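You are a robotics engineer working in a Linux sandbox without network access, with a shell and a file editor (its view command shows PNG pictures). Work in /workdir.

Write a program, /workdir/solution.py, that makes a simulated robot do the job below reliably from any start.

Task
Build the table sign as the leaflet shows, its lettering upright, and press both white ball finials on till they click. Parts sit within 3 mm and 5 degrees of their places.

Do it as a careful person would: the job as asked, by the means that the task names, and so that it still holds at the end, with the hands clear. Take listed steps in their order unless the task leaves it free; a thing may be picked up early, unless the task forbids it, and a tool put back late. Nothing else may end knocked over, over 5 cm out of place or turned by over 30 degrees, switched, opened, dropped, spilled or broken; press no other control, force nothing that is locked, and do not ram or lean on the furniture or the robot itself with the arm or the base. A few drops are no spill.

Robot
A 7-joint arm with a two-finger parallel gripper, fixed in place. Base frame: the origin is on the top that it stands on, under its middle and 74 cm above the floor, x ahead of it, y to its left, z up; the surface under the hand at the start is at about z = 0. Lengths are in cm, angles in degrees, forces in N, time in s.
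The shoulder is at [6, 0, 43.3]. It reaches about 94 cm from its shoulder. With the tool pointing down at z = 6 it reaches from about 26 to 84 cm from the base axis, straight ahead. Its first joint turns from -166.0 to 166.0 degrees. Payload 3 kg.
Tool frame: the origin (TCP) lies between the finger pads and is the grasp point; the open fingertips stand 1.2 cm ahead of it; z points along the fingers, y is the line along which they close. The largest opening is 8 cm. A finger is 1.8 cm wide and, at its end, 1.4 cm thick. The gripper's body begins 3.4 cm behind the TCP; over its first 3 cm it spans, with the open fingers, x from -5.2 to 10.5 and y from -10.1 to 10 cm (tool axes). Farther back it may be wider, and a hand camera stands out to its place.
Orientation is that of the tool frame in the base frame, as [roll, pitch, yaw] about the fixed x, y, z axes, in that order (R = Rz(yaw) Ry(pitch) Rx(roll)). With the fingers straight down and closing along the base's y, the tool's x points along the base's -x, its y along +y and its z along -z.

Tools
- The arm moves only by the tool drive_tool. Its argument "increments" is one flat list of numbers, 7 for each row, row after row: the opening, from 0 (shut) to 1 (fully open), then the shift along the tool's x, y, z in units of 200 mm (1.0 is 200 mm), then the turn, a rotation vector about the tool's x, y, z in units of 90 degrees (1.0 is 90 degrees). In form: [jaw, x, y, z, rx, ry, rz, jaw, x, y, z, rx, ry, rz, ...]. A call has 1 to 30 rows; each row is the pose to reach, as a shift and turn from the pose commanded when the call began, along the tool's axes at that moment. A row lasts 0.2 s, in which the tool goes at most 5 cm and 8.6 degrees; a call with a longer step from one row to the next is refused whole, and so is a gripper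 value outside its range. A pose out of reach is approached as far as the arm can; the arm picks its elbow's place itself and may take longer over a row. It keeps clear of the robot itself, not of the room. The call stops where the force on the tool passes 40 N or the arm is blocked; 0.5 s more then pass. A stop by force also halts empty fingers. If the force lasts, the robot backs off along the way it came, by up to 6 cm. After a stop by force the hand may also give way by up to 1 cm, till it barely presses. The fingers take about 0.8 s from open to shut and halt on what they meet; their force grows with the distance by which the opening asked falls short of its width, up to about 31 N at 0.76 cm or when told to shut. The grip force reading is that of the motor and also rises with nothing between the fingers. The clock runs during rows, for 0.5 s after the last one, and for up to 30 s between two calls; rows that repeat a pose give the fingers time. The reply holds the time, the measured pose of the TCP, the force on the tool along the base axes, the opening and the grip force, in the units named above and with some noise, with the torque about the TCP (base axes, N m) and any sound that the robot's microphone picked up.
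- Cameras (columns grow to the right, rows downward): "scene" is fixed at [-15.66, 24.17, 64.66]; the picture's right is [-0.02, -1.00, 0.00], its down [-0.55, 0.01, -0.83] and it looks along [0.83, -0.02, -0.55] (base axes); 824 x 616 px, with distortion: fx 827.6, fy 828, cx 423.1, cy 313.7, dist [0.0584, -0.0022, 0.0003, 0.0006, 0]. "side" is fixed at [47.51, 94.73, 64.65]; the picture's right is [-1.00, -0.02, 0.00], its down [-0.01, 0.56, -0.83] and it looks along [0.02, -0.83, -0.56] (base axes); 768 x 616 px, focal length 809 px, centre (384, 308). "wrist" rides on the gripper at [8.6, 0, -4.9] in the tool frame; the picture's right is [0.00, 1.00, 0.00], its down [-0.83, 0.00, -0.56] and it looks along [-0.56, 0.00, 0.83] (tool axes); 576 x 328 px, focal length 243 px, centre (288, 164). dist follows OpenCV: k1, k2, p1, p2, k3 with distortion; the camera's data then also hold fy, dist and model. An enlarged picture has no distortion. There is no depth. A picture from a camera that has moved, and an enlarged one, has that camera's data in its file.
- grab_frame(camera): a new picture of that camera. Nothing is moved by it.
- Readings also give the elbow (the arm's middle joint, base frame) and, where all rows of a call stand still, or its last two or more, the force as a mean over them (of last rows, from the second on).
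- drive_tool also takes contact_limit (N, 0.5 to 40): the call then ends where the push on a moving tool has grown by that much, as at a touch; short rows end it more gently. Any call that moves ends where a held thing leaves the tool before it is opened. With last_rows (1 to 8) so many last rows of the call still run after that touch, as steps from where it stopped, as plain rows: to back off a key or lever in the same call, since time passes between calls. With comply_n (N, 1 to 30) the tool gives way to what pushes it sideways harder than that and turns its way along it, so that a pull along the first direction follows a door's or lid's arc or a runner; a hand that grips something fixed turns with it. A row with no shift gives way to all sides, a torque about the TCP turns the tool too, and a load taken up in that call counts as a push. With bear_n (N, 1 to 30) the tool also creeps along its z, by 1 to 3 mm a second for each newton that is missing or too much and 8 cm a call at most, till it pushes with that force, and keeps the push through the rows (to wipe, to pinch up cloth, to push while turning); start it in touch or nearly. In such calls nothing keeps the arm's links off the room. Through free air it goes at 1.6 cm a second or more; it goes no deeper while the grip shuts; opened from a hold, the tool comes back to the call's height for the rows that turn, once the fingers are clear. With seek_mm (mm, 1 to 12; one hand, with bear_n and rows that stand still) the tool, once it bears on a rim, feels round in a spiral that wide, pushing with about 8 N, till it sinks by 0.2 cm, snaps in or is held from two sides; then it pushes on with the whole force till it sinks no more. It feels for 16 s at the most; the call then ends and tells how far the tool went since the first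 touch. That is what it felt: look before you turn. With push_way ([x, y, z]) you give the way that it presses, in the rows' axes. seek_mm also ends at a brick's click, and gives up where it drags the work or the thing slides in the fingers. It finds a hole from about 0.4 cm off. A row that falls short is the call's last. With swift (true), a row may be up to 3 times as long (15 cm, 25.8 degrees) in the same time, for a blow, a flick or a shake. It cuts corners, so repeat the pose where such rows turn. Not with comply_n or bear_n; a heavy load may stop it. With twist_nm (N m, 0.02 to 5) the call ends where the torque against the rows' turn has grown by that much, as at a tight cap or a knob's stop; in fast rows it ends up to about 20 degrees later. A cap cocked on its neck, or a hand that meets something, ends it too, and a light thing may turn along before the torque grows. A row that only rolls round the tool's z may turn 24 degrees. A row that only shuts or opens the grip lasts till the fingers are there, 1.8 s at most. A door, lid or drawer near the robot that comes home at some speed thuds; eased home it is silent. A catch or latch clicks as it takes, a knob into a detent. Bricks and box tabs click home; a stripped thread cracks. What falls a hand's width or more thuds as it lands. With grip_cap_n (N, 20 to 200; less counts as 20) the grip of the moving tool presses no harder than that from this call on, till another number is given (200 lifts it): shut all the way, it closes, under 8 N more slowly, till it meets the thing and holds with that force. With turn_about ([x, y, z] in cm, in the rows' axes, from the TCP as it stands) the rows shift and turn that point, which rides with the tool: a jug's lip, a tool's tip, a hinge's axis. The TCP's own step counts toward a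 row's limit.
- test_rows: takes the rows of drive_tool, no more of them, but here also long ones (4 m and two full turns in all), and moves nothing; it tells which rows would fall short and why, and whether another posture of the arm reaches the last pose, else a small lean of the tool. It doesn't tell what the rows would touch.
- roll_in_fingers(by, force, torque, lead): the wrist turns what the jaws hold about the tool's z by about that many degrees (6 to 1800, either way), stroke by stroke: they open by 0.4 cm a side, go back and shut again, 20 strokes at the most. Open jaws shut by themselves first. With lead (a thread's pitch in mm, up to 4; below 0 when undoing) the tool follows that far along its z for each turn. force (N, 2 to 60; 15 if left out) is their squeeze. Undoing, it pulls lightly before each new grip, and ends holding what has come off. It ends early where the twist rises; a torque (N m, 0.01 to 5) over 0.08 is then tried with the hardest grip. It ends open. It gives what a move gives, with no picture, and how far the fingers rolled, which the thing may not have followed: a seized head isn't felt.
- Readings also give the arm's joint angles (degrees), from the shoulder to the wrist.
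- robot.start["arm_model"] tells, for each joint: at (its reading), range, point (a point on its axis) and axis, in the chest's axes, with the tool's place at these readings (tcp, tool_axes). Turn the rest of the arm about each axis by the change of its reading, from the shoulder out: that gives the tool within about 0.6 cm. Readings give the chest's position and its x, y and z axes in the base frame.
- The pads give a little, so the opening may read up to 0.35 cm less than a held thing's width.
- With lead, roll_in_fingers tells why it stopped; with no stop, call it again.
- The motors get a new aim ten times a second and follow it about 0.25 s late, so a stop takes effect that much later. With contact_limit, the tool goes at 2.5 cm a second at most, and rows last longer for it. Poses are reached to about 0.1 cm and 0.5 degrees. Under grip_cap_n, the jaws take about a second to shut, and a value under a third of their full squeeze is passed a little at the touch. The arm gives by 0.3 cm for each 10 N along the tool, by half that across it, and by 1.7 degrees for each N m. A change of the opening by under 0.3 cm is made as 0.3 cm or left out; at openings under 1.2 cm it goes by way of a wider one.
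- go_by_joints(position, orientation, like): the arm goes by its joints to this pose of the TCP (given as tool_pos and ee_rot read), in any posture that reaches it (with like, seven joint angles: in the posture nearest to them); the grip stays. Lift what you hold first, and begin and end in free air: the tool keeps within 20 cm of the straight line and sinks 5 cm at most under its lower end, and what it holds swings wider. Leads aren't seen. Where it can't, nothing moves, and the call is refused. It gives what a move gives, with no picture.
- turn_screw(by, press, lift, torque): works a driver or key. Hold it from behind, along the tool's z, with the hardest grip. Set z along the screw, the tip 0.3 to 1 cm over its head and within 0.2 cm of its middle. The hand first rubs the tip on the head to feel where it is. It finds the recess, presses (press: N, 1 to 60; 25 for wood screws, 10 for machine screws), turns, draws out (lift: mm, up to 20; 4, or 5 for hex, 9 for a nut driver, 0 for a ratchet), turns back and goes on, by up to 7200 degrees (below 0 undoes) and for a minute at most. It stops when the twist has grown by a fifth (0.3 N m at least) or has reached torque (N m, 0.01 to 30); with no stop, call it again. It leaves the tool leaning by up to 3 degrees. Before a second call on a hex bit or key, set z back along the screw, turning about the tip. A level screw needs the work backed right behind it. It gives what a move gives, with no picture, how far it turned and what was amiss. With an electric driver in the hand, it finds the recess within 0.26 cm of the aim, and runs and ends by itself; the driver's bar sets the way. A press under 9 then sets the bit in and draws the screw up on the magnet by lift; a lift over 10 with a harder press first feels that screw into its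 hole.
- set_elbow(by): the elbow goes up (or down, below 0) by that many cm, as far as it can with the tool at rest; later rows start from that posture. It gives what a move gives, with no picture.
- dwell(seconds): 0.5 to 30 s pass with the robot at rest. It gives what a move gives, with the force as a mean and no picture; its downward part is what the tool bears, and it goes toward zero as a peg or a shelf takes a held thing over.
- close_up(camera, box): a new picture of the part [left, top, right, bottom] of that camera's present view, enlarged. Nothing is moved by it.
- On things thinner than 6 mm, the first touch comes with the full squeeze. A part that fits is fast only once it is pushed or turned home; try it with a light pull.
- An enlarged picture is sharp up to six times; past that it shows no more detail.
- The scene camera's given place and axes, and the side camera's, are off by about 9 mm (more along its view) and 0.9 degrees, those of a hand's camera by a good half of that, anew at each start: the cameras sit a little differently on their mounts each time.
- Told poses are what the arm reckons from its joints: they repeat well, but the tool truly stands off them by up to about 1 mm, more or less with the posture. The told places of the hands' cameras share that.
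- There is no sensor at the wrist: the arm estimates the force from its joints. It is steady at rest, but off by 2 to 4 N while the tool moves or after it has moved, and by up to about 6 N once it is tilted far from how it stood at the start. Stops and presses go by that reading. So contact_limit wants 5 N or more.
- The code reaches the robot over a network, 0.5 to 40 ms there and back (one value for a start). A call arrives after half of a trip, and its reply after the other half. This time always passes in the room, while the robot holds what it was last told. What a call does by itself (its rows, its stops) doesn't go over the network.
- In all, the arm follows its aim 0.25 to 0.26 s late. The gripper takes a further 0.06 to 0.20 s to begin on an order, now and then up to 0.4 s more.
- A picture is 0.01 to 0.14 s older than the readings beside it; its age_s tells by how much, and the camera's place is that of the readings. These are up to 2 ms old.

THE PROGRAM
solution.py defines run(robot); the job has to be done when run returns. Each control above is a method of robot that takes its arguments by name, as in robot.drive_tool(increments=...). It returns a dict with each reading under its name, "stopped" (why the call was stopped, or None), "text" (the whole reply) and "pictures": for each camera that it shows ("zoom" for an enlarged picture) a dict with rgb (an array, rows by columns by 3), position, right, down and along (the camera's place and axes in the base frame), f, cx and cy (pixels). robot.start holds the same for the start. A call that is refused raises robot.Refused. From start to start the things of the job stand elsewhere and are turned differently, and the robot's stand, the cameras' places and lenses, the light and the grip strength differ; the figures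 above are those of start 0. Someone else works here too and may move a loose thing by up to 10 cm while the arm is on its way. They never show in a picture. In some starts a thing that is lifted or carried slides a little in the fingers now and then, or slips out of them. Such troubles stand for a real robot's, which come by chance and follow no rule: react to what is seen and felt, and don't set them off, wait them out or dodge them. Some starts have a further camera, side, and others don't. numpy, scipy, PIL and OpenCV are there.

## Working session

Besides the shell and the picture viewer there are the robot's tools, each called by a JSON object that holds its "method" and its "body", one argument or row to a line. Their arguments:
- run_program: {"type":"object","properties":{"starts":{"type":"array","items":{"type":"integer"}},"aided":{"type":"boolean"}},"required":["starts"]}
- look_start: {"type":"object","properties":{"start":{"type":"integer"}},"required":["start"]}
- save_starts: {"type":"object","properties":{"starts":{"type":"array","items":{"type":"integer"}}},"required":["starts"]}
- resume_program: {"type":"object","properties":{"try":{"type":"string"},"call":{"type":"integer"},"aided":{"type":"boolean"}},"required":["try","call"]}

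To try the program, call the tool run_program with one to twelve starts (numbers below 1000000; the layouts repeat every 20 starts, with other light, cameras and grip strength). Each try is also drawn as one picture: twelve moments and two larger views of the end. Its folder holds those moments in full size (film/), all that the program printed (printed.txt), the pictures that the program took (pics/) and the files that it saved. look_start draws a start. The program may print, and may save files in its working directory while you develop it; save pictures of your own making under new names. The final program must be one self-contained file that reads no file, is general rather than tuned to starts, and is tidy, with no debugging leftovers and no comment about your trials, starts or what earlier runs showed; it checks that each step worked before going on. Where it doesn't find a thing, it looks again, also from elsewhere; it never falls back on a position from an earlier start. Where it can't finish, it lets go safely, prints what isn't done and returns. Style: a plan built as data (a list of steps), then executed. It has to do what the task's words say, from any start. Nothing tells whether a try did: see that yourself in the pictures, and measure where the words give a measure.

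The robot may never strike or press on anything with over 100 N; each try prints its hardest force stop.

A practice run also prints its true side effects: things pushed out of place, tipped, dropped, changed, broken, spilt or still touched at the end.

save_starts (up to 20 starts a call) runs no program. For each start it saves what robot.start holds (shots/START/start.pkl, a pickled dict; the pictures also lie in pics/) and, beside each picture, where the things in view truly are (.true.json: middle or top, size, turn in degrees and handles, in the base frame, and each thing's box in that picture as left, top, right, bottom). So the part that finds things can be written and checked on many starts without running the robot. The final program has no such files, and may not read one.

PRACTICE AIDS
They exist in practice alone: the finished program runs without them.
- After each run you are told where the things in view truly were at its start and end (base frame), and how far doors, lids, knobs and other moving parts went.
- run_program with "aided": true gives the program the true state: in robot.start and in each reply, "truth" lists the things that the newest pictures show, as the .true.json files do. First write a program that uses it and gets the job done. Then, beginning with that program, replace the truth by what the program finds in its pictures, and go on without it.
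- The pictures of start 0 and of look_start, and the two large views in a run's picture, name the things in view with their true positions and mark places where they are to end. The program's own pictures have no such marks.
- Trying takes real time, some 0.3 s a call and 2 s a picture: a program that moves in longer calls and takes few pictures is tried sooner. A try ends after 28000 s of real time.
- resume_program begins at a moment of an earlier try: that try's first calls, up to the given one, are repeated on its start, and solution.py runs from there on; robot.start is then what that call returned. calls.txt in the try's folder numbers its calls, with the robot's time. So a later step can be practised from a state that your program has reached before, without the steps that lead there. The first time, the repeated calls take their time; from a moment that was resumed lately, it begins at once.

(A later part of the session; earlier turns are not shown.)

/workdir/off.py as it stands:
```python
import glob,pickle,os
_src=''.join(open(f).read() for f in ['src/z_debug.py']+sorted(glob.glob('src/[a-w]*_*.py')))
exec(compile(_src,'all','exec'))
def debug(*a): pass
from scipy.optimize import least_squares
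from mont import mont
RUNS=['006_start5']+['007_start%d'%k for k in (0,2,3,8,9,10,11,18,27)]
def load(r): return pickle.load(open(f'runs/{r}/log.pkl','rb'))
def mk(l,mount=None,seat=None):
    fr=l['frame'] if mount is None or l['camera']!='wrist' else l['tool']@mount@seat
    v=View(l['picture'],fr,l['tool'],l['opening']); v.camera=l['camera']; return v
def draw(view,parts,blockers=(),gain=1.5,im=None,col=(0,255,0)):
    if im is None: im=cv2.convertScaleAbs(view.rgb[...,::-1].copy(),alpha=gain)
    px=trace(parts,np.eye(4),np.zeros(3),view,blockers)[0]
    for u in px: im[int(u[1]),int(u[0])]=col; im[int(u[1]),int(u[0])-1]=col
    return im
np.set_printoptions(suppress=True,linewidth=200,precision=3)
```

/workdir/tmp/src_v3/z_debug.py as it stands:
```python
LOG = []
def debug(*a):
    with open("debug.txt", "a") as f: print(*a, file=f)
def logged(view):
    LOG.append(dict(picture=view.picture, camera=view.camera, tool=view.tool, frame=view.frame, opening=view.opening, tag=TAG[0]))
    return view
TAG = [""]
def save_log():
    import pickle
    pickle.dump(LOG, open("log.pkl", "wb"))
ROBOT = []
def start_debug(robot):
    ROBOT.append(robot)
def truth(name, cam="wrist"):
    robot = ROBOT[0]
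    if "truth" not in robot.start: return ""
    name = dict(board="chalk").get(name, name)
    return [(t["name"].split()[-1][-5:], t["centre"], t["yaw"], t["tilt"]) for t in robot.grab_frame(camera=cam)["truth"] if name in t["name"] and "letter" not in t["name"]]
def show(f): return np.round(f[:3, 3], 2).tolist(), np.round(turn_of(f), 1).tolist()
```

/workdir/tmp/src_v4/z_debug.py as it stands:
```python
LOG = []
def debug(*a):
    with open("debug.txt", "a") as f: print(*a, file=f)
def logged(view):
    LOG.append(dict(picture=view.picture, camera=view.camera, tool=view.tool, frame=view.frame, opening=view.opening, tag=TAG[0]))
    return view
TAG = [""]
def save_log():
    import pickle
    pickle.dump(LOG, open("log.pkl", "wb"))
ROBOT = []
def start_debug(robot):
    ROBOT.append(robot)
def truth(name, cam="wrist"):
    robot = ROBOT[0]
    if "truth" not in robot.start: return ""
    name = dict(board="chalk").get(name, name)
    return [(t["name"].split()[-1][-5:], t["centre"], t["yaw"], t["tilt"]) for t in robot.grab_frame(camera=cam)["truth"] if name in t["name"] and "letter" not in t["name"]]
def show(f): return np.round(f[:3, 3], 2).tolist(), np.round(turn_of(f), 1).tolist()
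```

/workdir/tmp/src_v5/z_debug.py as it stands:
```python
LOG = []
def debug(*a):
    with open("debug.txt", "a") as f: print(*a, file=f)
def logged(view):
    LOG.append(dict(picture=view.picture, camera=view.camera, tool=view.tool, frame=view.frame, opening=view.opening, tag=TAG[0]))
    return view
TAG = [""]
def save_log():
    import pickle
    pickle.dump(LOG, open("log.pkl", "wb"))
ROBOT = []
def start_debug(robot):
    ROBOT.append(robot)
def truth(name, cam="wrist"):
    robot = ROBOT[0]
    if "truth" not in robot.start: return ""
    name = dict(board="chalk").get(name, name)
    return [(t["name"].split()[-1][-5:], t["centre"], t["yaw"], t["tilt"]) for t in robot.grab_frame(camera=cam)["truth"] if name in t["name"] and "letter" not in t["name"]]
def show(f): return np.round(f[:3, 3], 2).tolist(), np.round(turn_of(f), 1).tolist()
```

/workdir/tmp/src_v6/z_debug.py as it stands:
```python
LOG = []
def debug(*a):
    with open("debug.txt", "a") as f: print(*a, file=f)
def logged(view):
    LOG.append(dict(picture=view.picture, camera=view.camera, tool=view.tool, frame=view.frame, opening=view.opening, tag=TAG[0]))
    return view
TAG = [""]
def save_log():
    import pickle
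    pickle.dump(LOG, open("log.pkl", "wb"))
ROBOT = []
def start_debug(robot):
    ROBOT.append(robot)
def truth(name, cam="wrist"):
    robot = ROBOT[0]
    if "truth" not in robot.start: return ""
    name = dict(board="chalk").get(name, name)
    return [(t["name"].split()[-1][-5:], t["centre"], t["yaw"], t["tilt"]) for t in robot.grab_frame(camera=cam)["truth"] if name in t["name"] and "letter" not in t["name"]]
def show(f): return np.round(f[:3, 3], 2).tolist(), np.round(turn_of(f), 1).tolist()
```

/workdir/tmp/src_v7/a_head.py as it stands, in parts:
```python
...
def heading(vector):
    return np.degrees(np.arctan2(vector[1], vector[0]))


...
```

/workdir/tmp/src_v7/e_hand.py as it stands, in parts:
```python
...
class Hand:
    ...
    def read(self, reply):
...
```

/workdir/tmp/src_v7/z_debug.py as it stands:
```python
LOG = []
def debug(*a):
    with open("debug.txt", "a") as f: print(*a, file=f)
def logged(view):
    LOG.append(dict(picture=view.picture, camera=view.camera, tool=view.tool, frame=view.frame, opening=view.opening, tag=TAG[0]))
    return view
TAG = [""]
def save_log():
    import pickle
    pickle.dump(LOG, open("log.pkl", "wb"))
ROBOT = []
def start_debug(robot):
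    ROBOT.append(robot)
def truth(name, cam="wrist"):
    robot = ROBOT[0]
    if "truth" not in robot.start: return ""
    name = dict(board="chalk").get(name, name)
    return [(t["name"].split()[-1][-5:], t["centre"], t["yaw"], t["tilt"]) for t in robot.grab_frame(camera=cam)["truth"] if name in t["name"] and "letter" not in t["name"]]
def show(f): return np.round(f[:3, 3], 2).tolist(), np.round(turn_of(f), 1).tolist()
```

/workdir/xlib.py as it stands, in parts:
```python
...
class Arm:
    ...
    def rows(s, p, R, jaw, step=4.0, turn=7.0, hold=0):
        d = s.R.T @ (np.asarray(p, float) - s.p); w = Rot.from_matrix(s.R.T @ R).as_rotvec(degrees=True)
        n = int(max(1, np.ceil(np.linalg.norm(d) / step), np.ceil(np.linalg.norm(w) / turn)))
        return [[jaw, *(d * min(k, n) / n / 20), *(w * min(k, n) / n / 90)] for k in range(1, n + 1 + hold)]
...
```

```bash
cd /workdir && sed -n 1,250p src/j_build.py
```

```text
# ---------------------------------------------------------------- taking and putting down

Kind = namedtuple("Kind", "shape opening handle yaws host seats tip entry push")
"""How a part is handled: the fingers' opening round it; the point where they take it, and from which sides;
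what takes it, and its places there; its leading point; how far above its place that meets the host; the last push."""

KINDS = {
    "post": Kind(POST, 4.2, (0, 0, 12.1), range(0, 360, 90), "foot",
                 [flat(SOCKET_X, 0, FOOT_TOP - TENON), flat(-SOCKET_X, 0, FOOT_TOP - TENON, 180)], (0, 0, 0), TENON, 10),
    "board": Kind(BOARD, 2.5, (0, 0, 4.3), (0, 180), "foot",
                  [flat(0, 0, FOOT_TOP + BOARD_REST, yaw) for yaw in (0, 180)], (0, 0, -2), 11.0, 6),
    "finial": Kind(BALL, 3.6, (0, 0, BALL_MIDDLE), range(0, 360, 15), "post",
                   [flat(PEG_X, 0, POST_TOP, yaw) for yaw in range(0, 360, 30)], (0, 0, 0), 1.0, 28),
}

FINGERTIPS = box((-0.9, 0.9), (-3.5, 3.5), (1.2,))


def clear_of(floor, tool):
    """The tool's pose, raised as far as the fingertips need to stay off a surface at that height."""
    return raised(tool, max(0.0, floor + 0.25 - lowest(tool, FINGERTIPS)))


def has_fallen(part):
    return lean_of(part.frame) > 15


def slant_of(tool):
    return 180 - lean_of(tool)


def grips_on(part):
    """The tool's poses that close the fingers squarely on a part, each with what it costs to hold it so.

    A finial is taken alike however it lies, and also a little askew, which helps in tight places.
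    A fallen post may be taken anywhere along its shaft.
    """
    kind, frame = KINDS[part.name], part.frame
    handles, skews = [(kind.handle, 0)], [(np.eye(4), 0)]
    if part.name == "finial":
        frame = pose(part.middle() - kind.handle)
        skews += [(skew, 5) for way in (-1, 1) for skew in (pose((0.35 * way, 0, 0)), pose(turn=(5 * way, 0, 0)))]
    if part.name == "post" and has_fallen(part):
        handles += [(kind.handle - UP * lower, lower) for lower in (2, 4, 6, 8)]
    floor = max(0.0, lowest(part.frame, part.shape.corners) - 0.1)
    for (handle, cost), (skew, more), yaw, tilt in itertools.product(handles, skews, kind.yaws, range(-180, 180, 10)):
        tool = frame @ upright_tool(handle, yaw, tilt) @ skew
        if slant_of(tool) < 52:
            tool = clear_of(floor, tool)
            off = carry(inverse(tool) @ frame, handle)
            if abs(off[0]) < 0.55 and off[2] < 0.8:
                yield tool, cost + more + slant_of(tool) ** 2 / 120


class Handler(Scout):
    """Takes loose parts, puts them down, and finds them again."""

    def ways_to_take(self, part, space):
        """The feasible grips on a part, each after its cost and the part."""
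        ways = list(grips_on(part))
        if not ways:
            return []
        tools, costs = zip(*ways)
        costs += space.costs(list(map(space.descent, tools)), KINDS[part.name].opening, part)
        costs += 30 * space.hidden([raised(tool, HOVER) @ self.eyes.seat for tool in tools], part.middle(), part)
        return [(cost, part, inverse(part.frame) @ tool) for cost, tool in zip(costs, tools) if cost < FEASIBLE]

    def places(self, name):
        """The free places for a kind of part: the host and the pose on it."""
        kind = KINDS[name]
        taken = [part.frame[:3, 3] for part in self.named(name) if part.mounted]
        hosts = [host for host in self.named(kind.host) if host in self.sign()]
        return [(host, seat) for host in hosts for seat in kind.seats
                if all(norm((host.frame @ seat)[:3, 3] - point) > 3 for point in taken)]

    def place_costs(self, name, grips):
        """For each free place and each grip, what it costs to mount the part there."""
        kind, places = KINDS[name], self.places(name)
        costs = []
        for host, group in itertools.groupby(places, key=lambda place: place[0]):
            tools = [host.frame @ seat @ grip for _, seat in group for grip in grips]
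            costs.append(self.space.costs([[raised(tool, kind.entry + 3), tool] for tool in tools], kind.opening, host))
        return places, np.concatenate(costs).reshape(len(places), -1)

    def best_way(self, part):
        """The cost, the part and the grip on it that suit both the taking and the mounting best."""
        ways = sorted(self.ways_to_take(part, self.space), key=lambda way: way[0])[:60]
        if not ways:
            return np.inf, part, None
        costs = self.place_costs(part.name, [grip for _, _, grip in ways])[1].min(0) + [way[0] for way in ways]
        return costs.min(), *ways[costs.argmin()][1:]

    def see_loose(self, part):
        """Measures a part from just above it."""
        standing_post = part.name == "post" and not has_fallen(part)
        views = self.pictures(part, POST.corners, POST_HEAD) if standing_post else self.pictures(part)
        spread = (0.2, 0.2, 0.05, 0.5, 0.5, 1) if has_fallen(part) else on_table(0.25, 0.01 if part.name == "finial" else 1)
        seen = self.measure([part], views, spread, 0.6 if standing_post else 0.45)
        turned = seen and standing_post and self.check_groove(part, views[1:])
        part.home = part.frame
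        if not seen:
            self.lose(part)
            raise Trouble(f"the {part.name} is not where it was seen")
        if turned:
            raise Trouble("the post's groove faces the other way")

    def see_held(self, part):
        """Measures how a part sits in the fingers, and looks more widely if it has slid in them."""
        self.check_grip()
        if part.name == "post":
            spots, play = (POST.solids[0], POST.solids[1], POST_HEAD), np.array((0.4, 0.03, 0.4, 0.2, 4, 0.3))
        elif part.name == "board":
            near = np.sign(carry(inverse(part.frame), self.eyes.seat[:3, 3])[0])
            spots, play = BOARD_EDGE * (near, 1, 1), np.array((0.4, 0.03, 0.4, 0.2, 4, 0.3))
        else:
            spots, play = (), np.array((0.2, 0.03, 0.2, 0.2, 1, 0.01))

        def look(slack, spread):
            match = self.compare([part], self.pictures(part, *spots, slack=slack), spread)
            part.frame = match.change @ part.frame
            return match.quality, part.frame

        looks = [look(0.4, play)]
        if looks[0][0] < 0.72:
            look(2, play * (3, 1, 3, 1, 2, 1))
            looks.append(look(0.4, play))
        quality, part.frame = max(looks, key=lambda found: found[0])
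        debug("TRUTH", truth(part.name))  # DEBUG
        if quality < 0.55:
            raise Trouble(f"the {part.name} is not seen in the fingers")

    def mind_elbow(self, goal, part):
        """Swings the elbow to its planned place, where the forearm would otherwise have too little room at the goal."""
        hand = self.hand
        planned = self.arm.solve([hand.aim])[0][0]
        gap, planned_gap = self.space.room(self.arm.solve([goal, goal], [hand.joints, planned])[0], hand.opening, part)
        debug("elbow", gap.round(1), planned_gap.round(1))  # DEBUG
        if gap < min(2.0, planned_gap - 0.1):
            self.arrived(hand.swing(hand.aim, planned))

    def take(self, part, grip):
        hand = self.hand
        hand.set_opening(KINDS[part.name].opening)
        self.travel(raised(part.frame @ grip, HOVER))
        self.mind_elbow(part.frame @ grip, part)
        self.see_loose(part)
        goal = part.frame @ grip
        hand.go(raised(goal, HOVER - 2))
        if not hand.feel(goal):
            raise Trouble(f"the fingers met something on the way to the {part.name}")
        hand.rest()
        hand.go(goal)
        hand.set_opening(0)
        error = inverse(hand.tool) @ goal
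        held = pose(error[:3, 3], turn_of(error) * (0, 1, 0)) @ inverse(grip)
        part.frame, part.held = shifted(held, carry(held, part.shape.middle) * (0, -1, 0)), True
        self.check_grip()
        if not hand.go(raised(hand.aim, 5), 1.0):
            self.check_grip()
            raise Trouble(f"the {part.name} does not come up")
        hand.rest()
        self.see_held(part)
        if norm((part.frame @ grip)[:3, 3]) > 1.3:
            raise Trouble(f"the {part.name} has slid far in the fingers")

    def let_go(self, opening):
        self.hand.set_opening(opening)
        self.hand.go(raised(self.hand.aim, HOVER), 1.5)
        self.hand.rest()

    def put_down(self, part, place):
        """Lowers the held part till it bears at a place, and lets go. How it then rests is yet to be seen."""
        tool = clear_of(0.2, place @ inverse(part.frame))
        self.travel(raised(tool, HOVER))
        self.hand.feel(raised(tool, -0.25), 0.3)
        part.home = place
        self.lose(part)
        self.let_go(KINDS[part.name].opening)

    def foreseen(self):
        """The space as it will be when the posts and the board stand in the foot."""
        space, foot = copy.copy(self.space), self.named("foot")[0].frame
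        space.parts = [part for part in space.parts if part.name not in ("post", "board")]
        space.parts += [Part(name, KINDS[name].shape, foot @ seat) for name in ("post", "board") for seat in KINDS[name].seats]
        return space

    def free_spot(self, part):
        """A point on the bare table, well within reach and away from everything but the part."""
        ways = list(itertools.product(range(32, 66, 3), self.bearing + np.arange(-60, 61, 4)))
        points = np.array([self.arm.base + flat(0, 0, 0, bearing)[:3, 0] * radius for radius, bearing in ways])
        fence = self.space.fence()
        gaps = [other.shape.distance(carry(inverse(other.frame), points + 2 * UP))
                for other in self.space.standing() + self.foreseen().standing() if other is not part]
        gaps = np.min([*gaps, -(points[:, :2] @ fence[:, :2].T + fence[:, 2]).max(1)], axis=0)
        bare = self.bare(points[:, None] + lathe([(radius, 0) for radius in (2, 5, 8, 11)])).mean(2).max(0)
        merit = 2 * np.minimum(gaps, 16) + 60 * bare - np.abs(norm(points - self.arm.base) - 50) / 4
        merit += self.space.chance(len(points)) - norm(points - part.middle()) / 10
        debug("free spot", points[merit.argmax()].round(), gaps[merit.argmax()], bare[merit.argmax()])  # DEBUG
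        return points[merit.argmax()]

    def way_aside(self, part):
        """The grip on a part, and the tool's pose at a free spot, that leave it as upright as the hand can.

        What cannot be stood up from where it lies is laid on its side at the spot.
        """
        point, ways = self.free_spot(part), []
        slants = range(-90, 91, 10) if has_fallen(part) else range(-20, 21, 10)
        tools = [upright_tool(point, yaw, tilt) for yaw in range(0, 360, 30) for tilt in slants]

        @functools.lru_cache(None)
        def costs_at(height):
            runs = [[raised(tool, height + HOVER), raised(tool, height)] for tool in tools]
            return self.space.costs(runs, KINDS[part.name].opening, part)

        @functools.lru_cache(None)
        def cost_after(yaw):
            return min(self.best_way(Part(part.name, part.shape, flat(*point, yaw)))[0], FEASIBLE)

        for cost, _, grip in self.ways_to_take(part, self.space):
            leans = np.array([lean_of(tool @ inverse(grip)) for tool in tools])
            if part.name == "post":
                costs = np.where(np.abs(leans - 90) < 5, costs_at(1.7) + FEASIBLE, np.inf)
                for k in np.flatnonzero(leans < 5):
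                    yaw = round(heading((tools[k] @ inverse(grip))[:3, 0]) / 30) * 30
                    costs[k] = costs_at(round(grip[2, 3]))[k] + cost_after(yaw)
            else:
                costs = costs_at(1.7) + np.where(leans < 34, leans, FEASIBLE + np.abs(leans - 85))
            ways.append((cost + costs.min(), grip, tools[costs.argmin()]))
        cost, grip, tool = min(ways, key=lambda way: way[0], default=(np.inf, None, None))
        if cost > 3 * FEASIBLE:
            raise Trouble(f"the hand has no room to move the {part.name}")
        debug("set aside", round(cost), "pick slant", round(180 - lean_of(part.frame @ grip)), "handle %.1f" % grip[2, 3], "put slant", round(180 - lean_of(tool)), "lean", round(lean_of(part.frame)), "->", round(lean_of(tool @ inverse(grip))))  # DEBUG
        return grip, tool

    def set_aside(self, part):
        grip, tool = self.way_aside(part)
        self.take(part, grip)
        place = tool @ part.frame
        place = levelled(place) if lean_of(place) < 15 else place
        centring = (tool[:3, 3] - carry(place, part.shape.middle)) * (1, 1, 0)
        self.put_down(part, shifted(place, centring - UP * lowest(place, part.shape.corners)))
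        self.find_missing()

    def in_place(self, part):
        """Whether a part sits at a place that is free. A finial counts from when it is on its peg."""
        offsets = [inverse(host.frame @ seat) @ part.frame for host, seat in self.places(part.name)]
        if part.name == "finial":
            return any(norm(offset[:3, 3]) < 0.7 for offset in offsets)
```

```bash
cd /workdir && sed -n 251,490p src/j_build.py; cat tmp/seat.py; cat tmp/ins2.py
```

```text
        return any(norm(carry(offset, part.shape.middle) - part.shape.middle) < 0.3 and norm(turn_of(offset)) < 5
                   for offset in offsets)

    def find_missing(self):
        """Finds each part that was moved, was put down or has slipped from the fingers."""
        while self.missing:
            part = self.missing[0]
            self.hand.set_opening(MAX_OPENING if part.name == "board" else KINDS[part.name].opening)
            seats = {tuple((host.frame @ seat)[:2, 3].round()): host.frame @ seat for host, seat in self.places(part.name)}
            likely = list(seats.values()) + ([] if part.name == "finial" else [part.home])
            if not any(self.examine(part, guesses) for guesses in self.leads(part, likely)):
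                raise Trouble(f"the {part.name} could not be found again")
            part.frame = raised(part.frame, max(0.0, -lowest(part.frame, part.shape.corners)))
            if part.name == "finial" and lean_of(part.frame) < 25:
                part.frame = flat(*part.middle()[:2], part.frame[2, 3] if part.frame[2, 3] > 1 else 0)
            part.mounted = self.in_place(part)
            self.space.parts.append(self.missing.pop(0))

    def recover(self):
        """After a setback: puts back what the hand holds, and looks for what has gone astray."""
        self.rise(self.hand.tool[2, 3] + 3)
        self.space.widen()
        if self.load():
            self.put_down(self.load(), self.load().home)
        self.find_missing()
        self.space.widen()

    def withdraw(self):
        """Sets down whatever the hand still holds, right where it is, and takes the hand away."""
        if self.load():
            self.hand.feel(raised(self.hand.aim, 1.5 - self.hand.aim[2, 3]))
            self.let_go(KINDS[self.load().name].opening)
        self.rise(SIDE_VIEW_HEIGHT)


# ---------------------------------------------------------------- building

class Builder(Handler):
    """Mounts the parts."""

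    def make_room(self):
        """Moves each finial aside that the hand could hardly get at once the sign stands."""
        for ball in self.named("finial"):
            now, later = (min((way[0] for way in self.ways_to_take(ball, space)), default=FEASIBLE)
                          for space in (self.space, self.foreseen()))
            debug("room for ball", show(ball.frame), now, later)  # DEBUG
            if later > max(15, now + 5):
                self.set_aside(ball)

    def see_sign(self, spread):
        sign = self.sign()
        seen = self.measure(sign, self.pictures(sign[0]), spread, 0.6 if len(sign) < 4 else 0.45)
        debug("TRUTH", truth("foot"))  # DEBUG
        return seen

    def bring(self, part):
        """Carries the held part to high above a free place, and returns that."""
        for _ in range(3):
            places, costs = self.place_costs(part.name, [inverse(part.frame)])
            if costs.min() > FEASIBLE:
                raise Trouble(f"the hand has no room to mount the {part.name}")
            host, seat = places[costs.argmin()]
            place = host.frame @ seat
            self.travel(raised(place, 20 - lowest(place, part.shape.corners)) @ inverse(part.frame))
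            self.see_held(part)
            if self.see_sign(on_table(0.5, 1.5)):
                return host, seat
            self.find_sign()
        raise Trouble("the foot is not where it was seen")

    def line_up(self, part, host, seat):
        """Takes the held part to just short of its host, and measures both from there."""
        hand = self.hand
        free = hand.feel(raised(host.frame @ seat, KINDS[part.name].entry + 1.3) @ inverse(part.frame))
        if not free:
            hand.go(raised(hand.aim, 1.5))
        hand.rest()
        self.see_held(part)
        if not self.see_sign(on_table(0.2, 0.5)):
            raise Trouble("the foot is not where it was seen")
        if host.mounted and not self.measure([host], self.pictures(host, POST_HEAD, slack=0.4), on_table(0.15, 0.5)):
            raise Trouble("the peg is not seen")

    def lower(self, part, place, height, step):
        """Lowers the held part without turning it, steering its leading point to the height above its place."""
        hand, tip = self.hand, KINDS[part.name].tip
        hand.aim = hand.tool
        way = carry(raised(place, height), tip) - carry(part.at(hand.tool), tip)
        free = hand.feel(shifted(hand.aim, way), step)
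        self.check_grip()
        debug("lower to", height, "free", free, "left", np.round(carry(part.at(hand.tool), tip) - carry(place, tip), 2), np.round(turn_of(inverse(place) @ part.at(hand.tool)), 1))  # DEBUG
        return free

    def press(self, force):
        """Pushes the held part down till it clicks or bears the force, and eases off.

        The arm gives sideways under load, which would lean the posts, so each short stroke steers against that.
        """
        hand = self.hand
        start, clicks, idle = hand.tool, hand.clicks, hand.force[2]
        for _ in range(8):
            hand.go(shifted(hand.aim, (start - hand.tool)[:3, 3] * (1, 1, 0) - 0.2 * UP), 0.1)
            debug("stroke", (hand.tool - start)[:3, 3].round(2), hand.force[2], hand.clicks)  # DEBUG
            if hand.clicks > clicks or hand.force[2] - idle > force:
                break
        hand.go(raised(start, (hand.tool - start)[2, 3]), 0.15)
        debug("eased", (hand.tool - start)[:3, 3].round(2), hand.force[2], hand.clicks)  # DEBUG

    def insert(self, part, place):
        """Lowers the held part by feel and pushes it home. Tells whether it went in; if not, it is lifted off."""
        hand, kind = self.hand, KINDS[part.name]
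        hand.go(raised(place, kind.entry + 1.0) @ inverse(part.frame))
        hand.rest()
        for height in (kind.entry + 0.6, kind.entry + 0.25, *np.arange(kind.entry - 0.5, 0.6, -1.5), -0.8):
            if not self.lower(part, place, height, 0.15 if abs(height - kind.entry) < 1 else 0.3):
                break
        left = (part.at(hand.tool) - place)[2, 3]
        if left < 0.7:
            self.press(kind.push)
        else:
            hand.go(raised(hand.aim, 0.5))
        return left < 0.7

    def mount(self, part):
        kind = KINDS[part.name]
        host, seat = self.bring(part)
        for aside in ((0, 0), (-0.06, 0), (0, 0), (0.06, 0), (0, 0.07), (0, -0.07), (-0.1, 0)):
            self.line_up(part, host, seat)
            if self.insert(part, host.frame @ seat @ flat(*aside)):
                break
        else:
            raise Trouble(f"the {part.name} does not go in")
        part.frame, part.held = host.frame @ seat, False
        self.let_go(kind.opening)
        seen = self.measure([part], self.pictures(part), (0.2, 0.2, 0.05, 0.01, 0.01, 0.5))
        debug("TRUTH", truth(part.name))  # DEBUG
        part.mounted = seen and self.in_place(part)
        if not part.mounted:
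            self.lose(part)
            raise Trouble(f"the {part.name} is not seen in its place")

    def add(self, name, count):
        """Mounts parts of a kind till there are so many on the sign. A fallen or awkward one is first stood up elsewhere."""
        for _ in range(10):
            loose = [part for part in self.named(name) if not part.mounted]
            if len(self.named(name)) - len(loose) >= count:
                return
            fallen = [part for part in loose if name != "board" and has_fallen(part) and self.ways_to_take(part, self.space)]
            cost, part, grip = (np.inf, fallen[0], None) if fallen else min(map(self.best_way, loose), key=lambda way: way[0])
            debug("best grip", name, round(cost, 1), grip is not None and show(grip))  # DEBUG
            if cost < 2 * FEASIBLE:
                self.take(part, grip)
                self.mount(part)
            elif name == "board":
                raise Trouble("the hand cannot get at the board where it lies")
            else:
                self.set_aside(part)
        raise Trouble(f"the {name} does not stay upright")

    def click_home(self, count):
        """Unless so many finials have clicked, presses on those on the pegs with the shut fingertips."""
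        hand = self.hand
        for ball in [part for part in self.named("finial") if part.mounted]:
            if hand.clicks >= count:
                return
            top = carry(ball.frame, UP * BALL_TOP)
            tools = [upright_tool(top, yaw, tilt) @ pose(-1.2 * UP) for yaw in range(0, 360, 30) for tilt in (-10, 0, 10)]
            costs = self.space.costs([[raised(tool, HOVER), tool] for tool in tools], 0, ball)
            tool = tools[np.argmin(costs + [slant_of(tool) for tool in tools])]
            hand.set_opening(0)
            self.travel(raised(tool, HOVER))
            hand.feel(raised(tool, -1.5), 0.2)
            self.press(KINDS["finial"].push)
            self.let_go(KINDS["finial"].opening)
        if hand.clicks < count:
            raise Trouble("no click was heard")

    def inspect(self):
        """Looks at the whole sign from three sides."""
        sign = self.sign()
        points = np.vstack([carry(part.frame, part.shape.corners) for part in sign])
        views = self.around(points.mean(0), lambda: self.eyes.close(points, 1))
        self.register(sign, views)
        if not all(self.compare([part], views, (0.15, 0.15, 0.15, 1, 1, 1)).quality > 0.5 for part in sign):
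            raise Trouble("not all parts are seen in their places")


# ---------------------------------------------------------------- the plan

Step = namedtuple("Step", "goal action arguments", defaults=[()])

PLAN = [
    Step("find the foot, the posts and the board", Builder.survey),
    Step("find the finials", Builder.find_finials),
    Step("find the wall behind the table", Builder.find_wall),
    Step("keep the finials within reach", Builder.make_room),
    Step("stand the first post in the foot", Builder.add, ("post", 1)),
    Step("stand the second post in the foot", Builder.add, ("post", 2)),
    Step("slide the board down the grooves", Builder.add, ("board", 1)),
    Step("put the first finial on", Builder.add, ("finial", 1)),
    Step("have the first finial click home", Builder.click_home, (1,)),
    Step("put the second finial on", Builder.add, ("finial", 2)),
    Step("have the second finial click home", Builder.click_home, (2,)),
    Step("check the finished sign", Builder.inspect),
]
ATTEMPTS = 10


def carry_out(builder, step, failures):
    """Tries a step, and after a setback again. Tells whether it worked."""
    for attempt in range(ATTEMPTS):
        builder.space.setbacks = min(attempt, 5)
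        try:
            if attempt:
                builder.recover()
            step.action(builder, *step.arguments)
            return True
        except failures as trouble:
            print(f"Setback while trying to {step.goal}: {trouble}.")
            debug("TROUBLE", trouble, truth("", "scene"), truth("", "wrist"))  # DEBUG
    return False


def run(robot):
    start_debug(robot)  # DEBUG
    builder, undone = Builder(robot), list(PLAN)
    try:
        while undone and carry_out(builder, undone[0], (Trouble, robot.Refused)):
            undone.pop(0)
            debug("=====", undone[0].goal if undone else "end", truth("", "scene"))  # DEBUG
    finally:
        builder.withdraw()
        print("Not done: " + "; ".join(step.goal for step in undone) + "." if undone else "The sign is built.")
    save_log()  # DEBUG
exec(open('off.py').read())
import re,ast,sys
for d in sys.argv[1:]:
    L=load(d); D=[]
    for l in open(f'runs/{d}/debug.txt'):
        m=re.match(r"   t ([\d.]+) p (\[.*?\])",l)
        if m: p=np.array(ast.literal_eval(m[2]))
        m=re.match(r"fit .* held .* L(\d+)",l)
        if m:
            v=L[int(m[1])-1]; D.append(v['tool'][:3,:3].T@(v['tool'][:3,3]-p))
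    v=L[3]; seat=inverse(v['tool'])@camera_pose(v['picture'])
    print(d,'seat',seat[:3,3],turn_of(seat),'diff',np.mean(D,0),np.std(D,0))
import glob,re,collections
C=collections.Counter()
for f in sorted(glob.glob('runs/0[234][0-9]_*/debug.txt')):
    if f[5:8]<'028': continue
    for blk in open(f).read().split('best grip ')[1:]:
        name=blk.split()[0]
        n=len(re.findall(r'lower to (?:2\.4|11\.6|1\.6) ',blk))
        if not n: continue
        w=re.findall(r' w ([\d.]+)',blk[:blk.index('lower to')])[-1]
        C[name,round(float(w),1) if name=='post' else 0,n]+=1
        if n>2: print(f[5:17],name,w,n)
for k in sorted(C): print(k,C[k])
```

```bash
cd /workdir && ls runs | tail -14 && python3 tmp/seat.py $(ls runs | grep ^045) 2>&1 | cut -c1-220; ls runs/045_start554 runs/045_start554/pics | head -30; ls shots | head -30
```

```text
043_start546
044_start550
045_start552
045_start553
045_start554
045_start555
045_start556
045_start557
045_start558
045_start559
045_start560
045_start561
045_start562
045_start566
045_start552 seat [ 8.59  0.04 -4.95] [-26.849 -26.734  87.13 ] diff [ 0.012 -0.054  0.001] [0.024 0.045 0.015]
045_start553 seat [ 8.61   0.019 -4.94 ] [-26.774 -26.831  87.043] diff [-0.023 -0.018  0.001] [0.025 0.015 0.011]
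045_start554 seat [ 8.56  -0.035 -4.97 ] [-26.897 -26.887  86.974] diff [0.063 0.014 0.049] [0.026 0.031 0.019]
045_start555 seat [ 8.64  0.01 -4.94] [-26.783 -26.845  87.027] diff [-0.029 -0.007  0.013] [0.031 0.022 0.014]
045_start556 seat [ 8.61  -0.045 -4.94 ] [-26.793 -26.765  87.033] diff [ 0.012  0.019 -0.003] [0.018 0.023 0.013]
045_start557 seat [ 8.58  0.04 -4.95] [-26.858 -26.8    87.109] diff [ 0.018 -0.044  0.003] [0.032 0.024 0.013]
045_start558 seat [ 8.58  -0.036 -4.95 ] [-26.829 -26.767  87.072] diff [ 0.034  0.01  -0.004] [0.015 0.022 0.013]
045_start559 seat [ 8.58  -0.005 -4.94 ] [-26.819 -26.834  87.122] diff [ 0.028 -0.007  0.024] [0.017 0.025 0.011]
045_start560 seat [ 8.54  0.01 -4.94] [-26.865 -26.761  87.052] diff [ 0.05  -0.013  0.008] [0.015 0.029 0.019]
045_start561 seat [ 8.601 -0.046 -4.945] [-26.853 -26.81   87.067] diff [0.017 0.024 0.006] [0.025 0.025 0.019]
045_start562 seat [ 8.58 -0.04 -4.93] [-26.755 -26.817  87.04 ] diff [ 0.004  0.033 -0.017] [0.017 0.028 0.011]
045_start566 seat [ 8.55  0.02 -4.81] [-26.812 -26.854  87.072] diff [-0.037 -0.021  0.011] [0.02  0.019 0.02 ]
runs/045_start554:
calls.txt
debug.txt
film
film.png
log.pkl
pics
printed.txt
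solution.py

runs/045_start554/pics:
000_scene.json
000_scene.png
000_side.json
000_side.png
000_wrist.json
000_wrist.png
001_scene.json
001_scene.png
015_wrist.json
015_wrist.png
017_zoom.json
017_zoom.png
018_zoom.json
018_zoom.png
019_wrist.json
019_wrist.png
020_zoom.json
020_zoom.png
022_zoom.json
0
1
10
11
12
13
14
15
16
17
18
19
2
3
306
307
310
311
314
315
317
326
330
331
334
335
337
346
350
351
```

```bash
cd /workdir && cat > solution.py <<'EOF'
def run(robot):
    s = robot.start
    print(s["tool_pos"], s["ee_rot"], s["pictures"]["wrist"]["position"], s["pictures"]["wrist"]["along"])
    for k in range(5):
        r = robot.grab_frame(camera="wrist")
        print("grab", r.get("tool_pos"), r.get("ee_rot"), r["pictures"]["wrist"]["position"], r["pictures"]["wrist"]["along"])
    for k in range(5):
        r = robot.close_up(camera="wrist", box=[100,100,200,160])
        print("zoom", r.get("tool_pos"), r.get("ee_rot"), r["pictures"]["zoom"]["position"], r["pictures"]["zoom"]["along"])
    for k in range(5):
        r = robot.dwell(seconds=0.5)
        print("dwell", r.get("tool_pos"), r.get("ee_rot"), list(r.get("pictures", {})))
    for k in range(3):
        r = robot.drive_tool(increments=[1,0,0,0,0,0,0])
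        print("drive", r.get("tool_pos"), r.get("ee_rot"), list(r.get("pictures", {})))
    print(r.keys())
EOF
```

```text
(no output)
```

{"method": "run_program", "body": {
  "starts": [554],
  "aided": true
}}

```text
start 554: the program ran to its end; ended at 7 s after 18 calls; force stops 0; side effects: none; picture: runs/046_start554/film.png
truly, at the start (base frame, cm): terrazzo sign foot middle [13.2, 44.3, 1.6], turned -160.0 degrees; grooved post middle [15.3, 77.5, 8.0], turned 0.0 degrees; grooved post middle [21.7, 77.5, 8.0], turned 0.0 degrees; treats chalkboard middle [27.5, 42.0, 7.2], turned -90.0 degrees; white ball finial middle [10.3, 80.2, 1.1], turned -124.0 degrees; white ball finial middle [1.4, 54.8, 1.1], turned 15.0 degrees; leaflet middle [49.4, -1.0, 13.3], turned -90.0 degrees; pink letter block middle [20.3, 19.0, 1.5], turned -90.0 degrees
truly, at the end (base frame, cm): terrazzo sign foot middle [13.2, 44.3, 1.6], turned -160.0 degrees; grooved post middle [15.3, 77.5, 8.0], turned 0.0 degrees; grooved post middle [21.7, 77.5, 8.0], turned 0.0 degrees; treats chalkboard middle [27.5, 42.0, 7.2], turned -90.0 degrees; white ball finial middle [10.3, 80.2, 1.1], turned -124.0 degrees; white ball finial middle [1.4, 54.8, 1.1], turned 15.0 degrees; leaflet middle [49.4, -1.0, 13.3], turned -90.0 degrees; pink letter block middle [20.3, 19.0, 1.5], turned -90.0 degrees
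[47.16, 30.18, 34.27] [180.0, 0.0, 179.9] [38.6  30.16 39.24] [ 5.641e-01 -5.000e-04 -8.257e-01]
grab None None [38.59 30.15 39.23] [ 0.5639 -0.0011 -0.8258]
grab None None [38.59 30.15 39.23] [ 0.5639 -0.0011 -0.8258]
grab None None [38.59 30.15 39.23] [ 0.5639 -0.0011 -0.8258]
grab None None [38.59 30.15 39.23] [ 0.5639 -0.0011 -0.8259]
grab None None [38.59 30.16 39.23] [ 0.5639 -0.001  -0.8259]
zoom None None [38.59 30.16 39.23] [ 0.5639 -0.001  -0.8259]
zoom None None [38.59 30.16 39.23] [ 0.5639 -0.001  -0.8259]
zoom None None [38.59 30.16 39.23] [ 0.5639 -0.001  -0.8259]
zoom None None [38.59 30.16 39.23] [ 0.5639 -0.0009 -0.8259]
zoom None None [38.59 30.16 39.23] [ 0.5639 -0.0009 -0.8259]
dwell [47.14, 30.2, 34.26] [180.0, 0.0, -180.0] []
dwell [47.14, 30.2, 34.26] [180.0, 0.0, -180.0] []
dwell [47.14, 30.2, 34.26] [180.0, 0.0, -180.0] []
dwell [47.14, 30.2, 34.26] [180.0, 0.0, -180.0] []
dwell [47.14, 30.2, 34.26] [180.0, 0.0, -180.0] []
drive [47.14, 30.2, 34.26] [180.0, 0.0, -180.0] []
drive [47.14, 30.2, 34.26] [180.0, 0.0, -180.0] []
drive [47.14, 30.2, 34.26] [180.0, 0.0, -180.0] []
dict_keys(['stopped', 'text', 't', 'tool_pos', 'ee_rot', 'contact_force', 'mean force', 'torque', 'gripper_width', 'gripper_force', 'joint angles', 'elbow', "joints allow a turn about the tool's z of", 'chest position', 'chest axes', 'truth', 'pictures'])
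```

```bash
cd /workdir && cat > tmp/seat2.py <<'EOF'
exec(open('off.py').read())
import re,ast,sys
for d in sys.argv[1:]:
    L=load(d); rows=[]
    first=None
    for l in open(f'runs/{d}/debug.txt'):
        m=re.match(r"   t ([\d.]+) p (\[.*?\]).* q (\[.*?\])",l)
        if m: p=np.array(ast.literal_eval(m[2])); t=m[1]; q=m[3]
        m=re.match(r"fit (\[.*?\]) (held)? .* L(\d+)",l)
        if m:
            v=L[int(m[3])-1]
            if v['camera']!='wrist': continue
            rows.append((t,m[1][:14],m[2],(v['tool'][:3,3]-p).round(3),(v['tool'][:3,:3].T@(v['tool'][:3,3]-p)).round(3),p,round(heading(v['tool'][:3,0]))))
    for r in rows[int(len(rows)*0.1):][:70]: print(*r)
EOF
python3 tmp/seat2.py 045_start554 | cut -c1-150
```

```text
85.5 ['leaflet'] None [-0.015  0.004 -0.023] [0.011 0.004 0.025] [38.04 -0.18 41.94] 180
85.5 ['leaflet'] None [-0.015  0.004 -0.023] [0.011 0.004 0.025] [38.04 -0.18 41.94] 180
85.5 ['leaflet'] None [-0.015  0.004 -0.023] [0.011 0.004 0.025] [38.04 -0.18 41.94] 180
129.1 ['post'] None [ 0.091 -0.061 -0.06 ] [0.079 0.06  0.076] [15.28 77.16 18.82] 0
129.1 ['post'] None [ 0.091 -0.061 -0.06 ] [0.079 0.06  0.076] [15.28 77.16 18.82] 0
129.1 ['post'] None [ 0.091 -0.061 -0.06 ] [0.079 0.06  0.076] [15.28 77.16 18.82] 0
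143.8 ['post'] held [ 0.09  -0.047 -0.071] [0.076 0.047 0.085] [15.62 77.47 17.8 ] 0
156.5 ['post'] held [-0.037 -0.003 -0.002] [0.035 0.009 0.008] [ 6.68 41.82 32.19] -160
156.5 ['foot'] None [-0.026 -0.003 -0.002] [0.025 0.006 0.006] [ 6.68 41.82 32.19] -160
166.4 ['post'] held [-0.019 -0.026 -0.04 ] [ 0.019 -0.018  0.044] [ 6.68 42.06 16.7 ] -160
166.4 ['foot'] None [-0.019 -0.026 -0.04 ] [ 0.019 -0.018  0.043] [ 6.68 42.06 16.7 ] -160
175.9 ['post'] held [-0.042 -0.016 -0.015] [ 0.041 -0.001  0.023] [ 6.76 41.99 16.69] -160
175.9 ['foot'] None [-0.042 -0.016 -0.015] [ 0.041 -0.001  0.023] [ 6.76 41.99 16.69] -160
192.2 ['post'] None [-0.036 -0.006 -0.017] [0.032 0.006 0.023] [ 6.8  42.09 19.37] -160
203.0 ['post'] None [ 0.001 -0.06  -0.035] [ 0.06  -0.002  0.035] [21.63 77.13 18.75] -91
203.0 ['post'] None [ 0.001 -0.06  -0.035] [ 0.06  -0.002  0.035] [21.63 77.13 18.75] -91
203.0 ['post'] None [ 0.001 -0.06  -0.035] [ 0.06  -0.002  0.035] [21.63 77.13 18.75] -91
217.5 ['post'] held [ 0.006 -0.073 -0.049] [ 0.073 -0.006  0.049] [21.8  77.39 17.74] -90
227.1 ['post'] held [ 0.037 -0.069 -0.102] [ 0.076 -0.011  0.103] [19.42 46.47 32.21] -70
227.1 ['foot', 'post None [ 0.037 -0.069 -0.092] [ 0.076 -0.011  0.093] [19.42 46.47 32.21] -70
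240.6 ['post'] held [ 0.017 -0.098 -0.043] [0.097 0.017 0.044] [19.61 46.33 16.64] -70
240.6 ['foot', 'post None [ 0.017 -0.098 -0.043] [0.097 0.018 0.044] [19.61 46.33 16.64] -70
254.0 ['post'] held [ 0.005 -0.081 -0.059] [0.077 0.023 0.059] [19.59 46.31 16.69] -70
254.0 ['foot', 'post None [ 0.005 -0.07  -0.059] [0.068 0.019 0.059] [19.59 46.31 16.69] -70
267.0 ['post'] held [ 0.03  -0.087 -0.053] [0.091 0.001 0.054] [19.59 46.28 16.64] -70
267.0 ['foot', 'post None [ 0.03  -0.087 -0.053] [0.091 0.001 0.054] [19.59 46.28 16.64] -70
280.0 ['post'] held [ 0.04  -0.085 -0.05 ] [ 0.093 -0.009  0.051] [19.64 46.27 16.65] -70
280.0 ['foot', 'post None [ 0.04  -0.075 -0.05 ] [ 0.083 -0.013  0.051] [19.64 46.27 16.65] -70
293.3 ['post'] held [ 0.012 -0.066 -0.087] [0.065 0.012 0.088] [19.6  46.29 16.66] -70
293.3 ['foot', 'post None [ 0.012 -0.066 -0.086] [0.065 0.012 0.087] [19.6  46.29 16.66] -70
306.8 ['post'] held [-0.012 -0.079 -0.035] [0.07  0.038 0.036] [19.64 46.28 16.64] -70
306.8 ['foot', 'post None [-0.011 -0.079 -0.035] [0.069 0.038 0.035] [19.64 46.28 16.64] -70
320.5 ['post'] held [ 0.037 -0.072 -0.038] [ 0.08  -0.011  0.038] [19.56 46.19 16.57] -71
320.5 ['foot', 'post None [ 0.037 -0.072 -0.038] [ 0.08  -0.011  0.038] [19.56 46.19 16.57] -71
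385.4 ['post'] None [-0.033  0.011 -0.039] [0.037 0.011 0.035] [ 8.7  77.38 29.98] -180
385.4 ['post'] None [-0.033  0.011 -0.039] [0.037 0.011 0.035] [ 8.7  77.38 29.98] -180
385.4 ['post'] None [-0.033  0.011 -0.039] [0.037 0.011 0.035] [ 8.7  77.38 29.98] -180
385.4 ['post'] None [-0.033  0.011 -0.039] [0.037 0.011 0.035] [ 8.7  77.38 29.98] -180
385.4 ['post'] None [-0.033  0.011 -0.039] [0.037 0.011 0.035] [ 8.7  77.38 29.98] -180
403.7 ['post'] None [ 0.022 -0.065 -0.041] [ 0.064 -0.024  0.041] [21.8  77.43 18.56] -91
403.7 ['post'] None [ 0.022 -0.065 -0.041] [ 0.064 -0.024  0.041] [21.8  77.43 18.56] -91
403.7 ['post'] None [ 0.022 -0.065 -0.041] [ 0.064 -0.024  0.041] [21.8  77.43 18.56] -91
418.7 ['post'] held [ 0.007 -0.091 -0.062] [ 0.091 -0.008  0.062] [21.78 77.44 17.51] -90
428.3 ['post'] held [ 0.038 -0.088 -0.053] [ 0.096 -0.006  0.053] [19.65 46.47 32.  ] -70
428.3 ['foot', 'post None [ 0.038 -0.088 -0.053] [ 0.096 -0.006  0.053] [19.65 46.47 32.  ] -70
439.6 ['post'] held [ 0.035 -0.079 -0.048] [ 0.086 -0.006  0.048] [19.64 46.36 16.46] -70
439.6 ['foot', 'post None [ 0.035 -0.079 -0.048] [ 0.086 -0.006  0.049] [19.64 46.36 16.46] -70
450.4 ['post'] held [ 0.032 -0.088 -0.047] [0.093 0.    0.048] [19.61 46.43 16.52] -70
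450.4 ['foot', 'post None [ 0.032 -0.088 -0.047] [ 0.093 -0.     0.048] [19.61 46.43 16.52] -70
461.6 ['post'] held [ 0.002 -0.059 -0.046] [0.056 0.019 0.046] [19.53 46.31 16.52] -70
461.6 ['foot', 'post None [ 0.002 -0.059 -0.046] [0.056 0.018 0.046] [19.53 46.31 16.52] -70
472.6 ['post'] held [ 0.057 -0.083 -0.051] [ 0.097 -0.026  0.052] [19.62 46.41 16.5 ] -70
472.6 ['foot', 'post None [ 0.057 -0.082 -0.04 ] [ 0.096 -0.026  0.041] [19.62 46.41 16.5 ] -70
483.3 ['post'] held [ 0.023 -0.078 -0.055] [0.081 0.006 0.055] [19.56 46.36 16.54] -70
483.3 ['foot', 'post None [ 0.023 -0.078 -0.055] [0.081 0.006 0.055] [19.56 46.36 16.54] -70
494.5 ['post'] held [ 0.025 -0.08  -0.04 ] [0.084 0.004 0.04 ] [19.53 46.32 16.5 ] -70
494.5 ['foot', 'post None [ 0.036 -0.08  -0.03 ] [ 0.087 -0.006  0.031] [19.53 46.32 16.5 ] -70
505.2 ['post'] held [ 0.006 -0.084 -0.049] [0.081 0.022 0.049] [19.59 46.42 16.51] -71
505.2 ['foot', 'post None [ 0.006 -0.084 -0.059] [0.081 0.022 0.059] [19.59 46.42 16.51] -71
566.3 ['post'] None [ 0.006  0.024 -0.012] [-0.005  0.024  0.013] [ 8.53 77.42 29.94] 180
566.3 ['post'] None [ 0.006  0.024 -0.012] [-0.005  0.024  0.013] [ 8.53 77.42 29.94] 180
566.3 ['post'] None [ 0.006  0.024 -0.012] [-0.005  0.024  0.013] [ 8.53 77.42 29.94] 180
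566.3 ['post'] None [ 0.006  0.024 -0.012] [-0.005  0.024  0.013] [ 8.53 77.42 29.94] 180
566.3 ['post'] None [ 0.006  0.024 -0.012] [-0.005  0.024  0.013] [ 8.53 77.42 29.94] 180
594.4 ['post'] None [ 0.075 -0.068 -0.053] [0.077 0.065 0.053] [21.84 77.42 18.59] -2
594.4 ['post'] None [ 0.075 -0.068 -0.053] [0.077 0.065 0.053] [21.84 77.42 18.59] -2
594.4 ['post'] None [ 0.075 -0.068 -0.053] [0.077 0.065 0.053] [21.84 77.42 18.59] -2
606.5 ['post'] held [ 0.081 -0.064 -0.063] [0.081 0.064 0.063] [21.86 77.38 17.55] -1
619.6 ['post'] held [ 0.092 -0.043 -0.073] [0.07  0.072 0.074] [19.58 46.5  32.1 ] 20
619.6 ['foot', 'post None [ 0.092 -0.043 -0.073] [0.07  0.072 0.074] [19.58 46.5  32.1 ] 20
```

```bash
cd /workdir && grep -n "TROUBLE\|stopped\|best grip\|set aside\|EXAMINED" runs/045_start552/debug.txt | cut -c1-230 | sed -n 1,70p
```

```text
79:best grip post 3.9 ([0.0, 0.0, 12.1], [0.0, 180.0, 0.0])
132:   t 182.5 p [14.79, 58.35, 13.44] F [0.6, 0.1, 1.3] w 1.78 q [79, 35, 2, 117, -1, 28, 87] ["stopped in row 8: the force on the tool changed by as much as was asked; the commanded pose now lies on the row's line, as far along 
148:best grip post 3.9 ([0.0, 0.0, 12.1], [0.0, 180.0, 0.0])
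202:   t 250.0 p [1.52, 59.59, 13.52] F [0.6, 0.5, 1.4] w 1.78 q [94, 36, 0, 115, -1, 29, -80] ["stopped in row 7: the force on the tool changed by as much as was asked; the commanded pose now lies on the row's line, as far along 
218:best grip board 5.0 ([0.0, 0.0, 4.3], [-0.0, -170.0, -0.0])
275:   t 323.0 p [8.18, 59.08, 13.59] F [-0.3, -1.2, 0.5] w 0.3 q [98, 36, -9, 116, -10, 30, -76] ["stopped in row 8: the force on the tool changed by as much as was asked; the commanded pose now lies on the row's line, as far alo
289:best grip finial 1.4 ([0.0, -0.0, 1.59], [-0.0, -170.0, -0.0])
335:   t 393.7 p [15.31, 58.44, 16.59] F [-1.2, -1.1, -0.7] w 2.24 q [92, 32, -10, 118, -11, 31, -82] ['heard: snap', "stopped in row 7: the force on the tool changed by as much as was asked; the commanded pose now lies on the row
362:best grip finial 4.0 ([0.0, -0.0, 1.59], [170.8, 45.8, -14.9])
383:   t 437.5 p [34.26, 37.11, 21.7] F [0.0, -1.0, -0.3] w 0.0 q [59, 12, -7, 139, 7, 38, -156] ['heard: thud', 'stopped in row 9: the held thing left the tool; the commanded pose is now the measured one']
385:TROUBLE the finial is not in the fingers  
439:EXAMINED finial q 0.94 [20.4  17.3   1.19] lean 1 [(178, 42), (40, 43), (1, 90)] 
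440:best grip finial 22.4 ([0.0, 0.0, 1.75], [36.4, -136.0, 13.3])
453:   t 534.6 p [20.28, 17.33, 3.91] F [0.1, 0.7, 3.1] w 3.59 q [55, 35, -5, 151, 27, 36, -8] ["stopped in row 6: the force on the tool changed by as much as was asked; the commanded pose now lies on the row's line, as far along 
454:TROUBLE the fingers met something on the way to the finial  
459:best grip finial 24.4 ([0.0, 0.0, 2.01], [156.7, 44.0, -40.3])
472:   t 561.6 p [20.34, 17.43, 3.54] F [0.2, -0.2, 2.0] w 3.59 q [63, 34, -7, 156, 32, 23, -188] ["stopped in row 7: the force on the tool changed by as much as was asked; the commanded pose now lies on the row's line, as far alo
473:TROUBLE the fingers met something on the way to the finial  
478:best grip finial 29.3 ([-0.0, 0.0, 2.04], [156.7, 44.0, -40.3])
490:   t 579.8 p [20.33, 17.49, 3.42] F [0.7, 0.2, 4.8] w 3.59 q [62, 34, -6, 155, 29, 23, -186] ['stops so far: 1, the hardest at 40 N', 'stopped in row 7: the force on the tool passed its limit at 40 N (the readings are from aft
491:TROUBLE the fingers met something on the way to the finial  
496:best grip finial 22.5 ([-0.0, -0.0, 2.05], [169.2, 2.0, -45.3])
508:   t 599.0 p [20.25, 17.44, 4.08] F [-0.4, 0.2, 3.1] w 3.59 q [50, 33, 0, 156, 52, 24, -185] ['stops so far: 1, the hardest at 40 N', "stopped in row 6: the force on the tool changed by as much as was asked; the commanded pose
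509:TROUBLE the fingers met something on the way to the finial  
514:best grip finial 27.5 ([-0.0, -0.0, 2.05], [171.6, -20.6, -46.9])
526:   t 617.8 p [20.27, 17.4, 4.22] F [0.0, 1.6, 1.9] w 3.59 q [45, 32, 2, 156, 65, 25, -186] ['stops so far: 1, the hardest at 40 N', "stopped in row 5: the force on the tool changed by as much as was asked; the commanded pose n
527:TROUBLE the fingers met something on the way to the finial  
532:best grip finial 24.3 ([-0.0, 0.0, 1.79], [161.1, 43.2, -43.2])
544:   t 637.2 p [20.26, 17.5, 3.74] F [-0.7, 0.4, 1.0] w 3.59 q [55, 33, -2, 156, 33, 22, -191] ['stops so far: 2, the hardest at 40 N', 'stopped in row 6: the force on the tool passed its limit at 40 N (the readings are from aft
545:TROUBLE the fingers met something on the way to the finial  
550:best grip finial 31.4 ([-0.0, -0.0, 2.06], [156.7, 44.0, -40.3])
562:   t 655.7 p [20.27, 17.37, 3.41] F [0.0, 0.7, 3.5] w 3.59 q [59, 34, -4, 156, 28, 21, -185] ['stops so far: 2, the hardest at 40 N', "stopped in row 8: the force on the tool changed by as much as was asked; the commanded pose
563:TROUBLE the fingers met something on the way to the finial  
568:best grip finial 25.3 ([-0.0, -0.0, 2.06], [169.2, 2.0, -45.3])
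580:   t 674.7 p [20.25, 17.45, 4.05] F [-0.6, 1.0, 5.4] w 3.59 q [48, 33, 1, 156, 51, 24, -184] ['stops so far: 2, the hardest at 40 N', "stopped in row 6: the force on the tool changed by as much as was asked; the commanded pose
581:TROUBLE the fingers met something on the way to the finial  
586:best grip finial 23.8 ([-0.0, -0.0, 1.8], [36.4, -136.0, 13.3])
598:   t 699.3 p [20.24, 17.32, 3.6] F [-0.6, 1.2, 2.8] w 3.59 q [44, 36, 2, 151, 16, 33, 0] ['stops so far: 2, the hardest at 40 N', "stopped in row 7: the force on the tool changed by as much as was asked; the commanded pose now
599:TROUBLE the fingers met something on the way to the finial  
```

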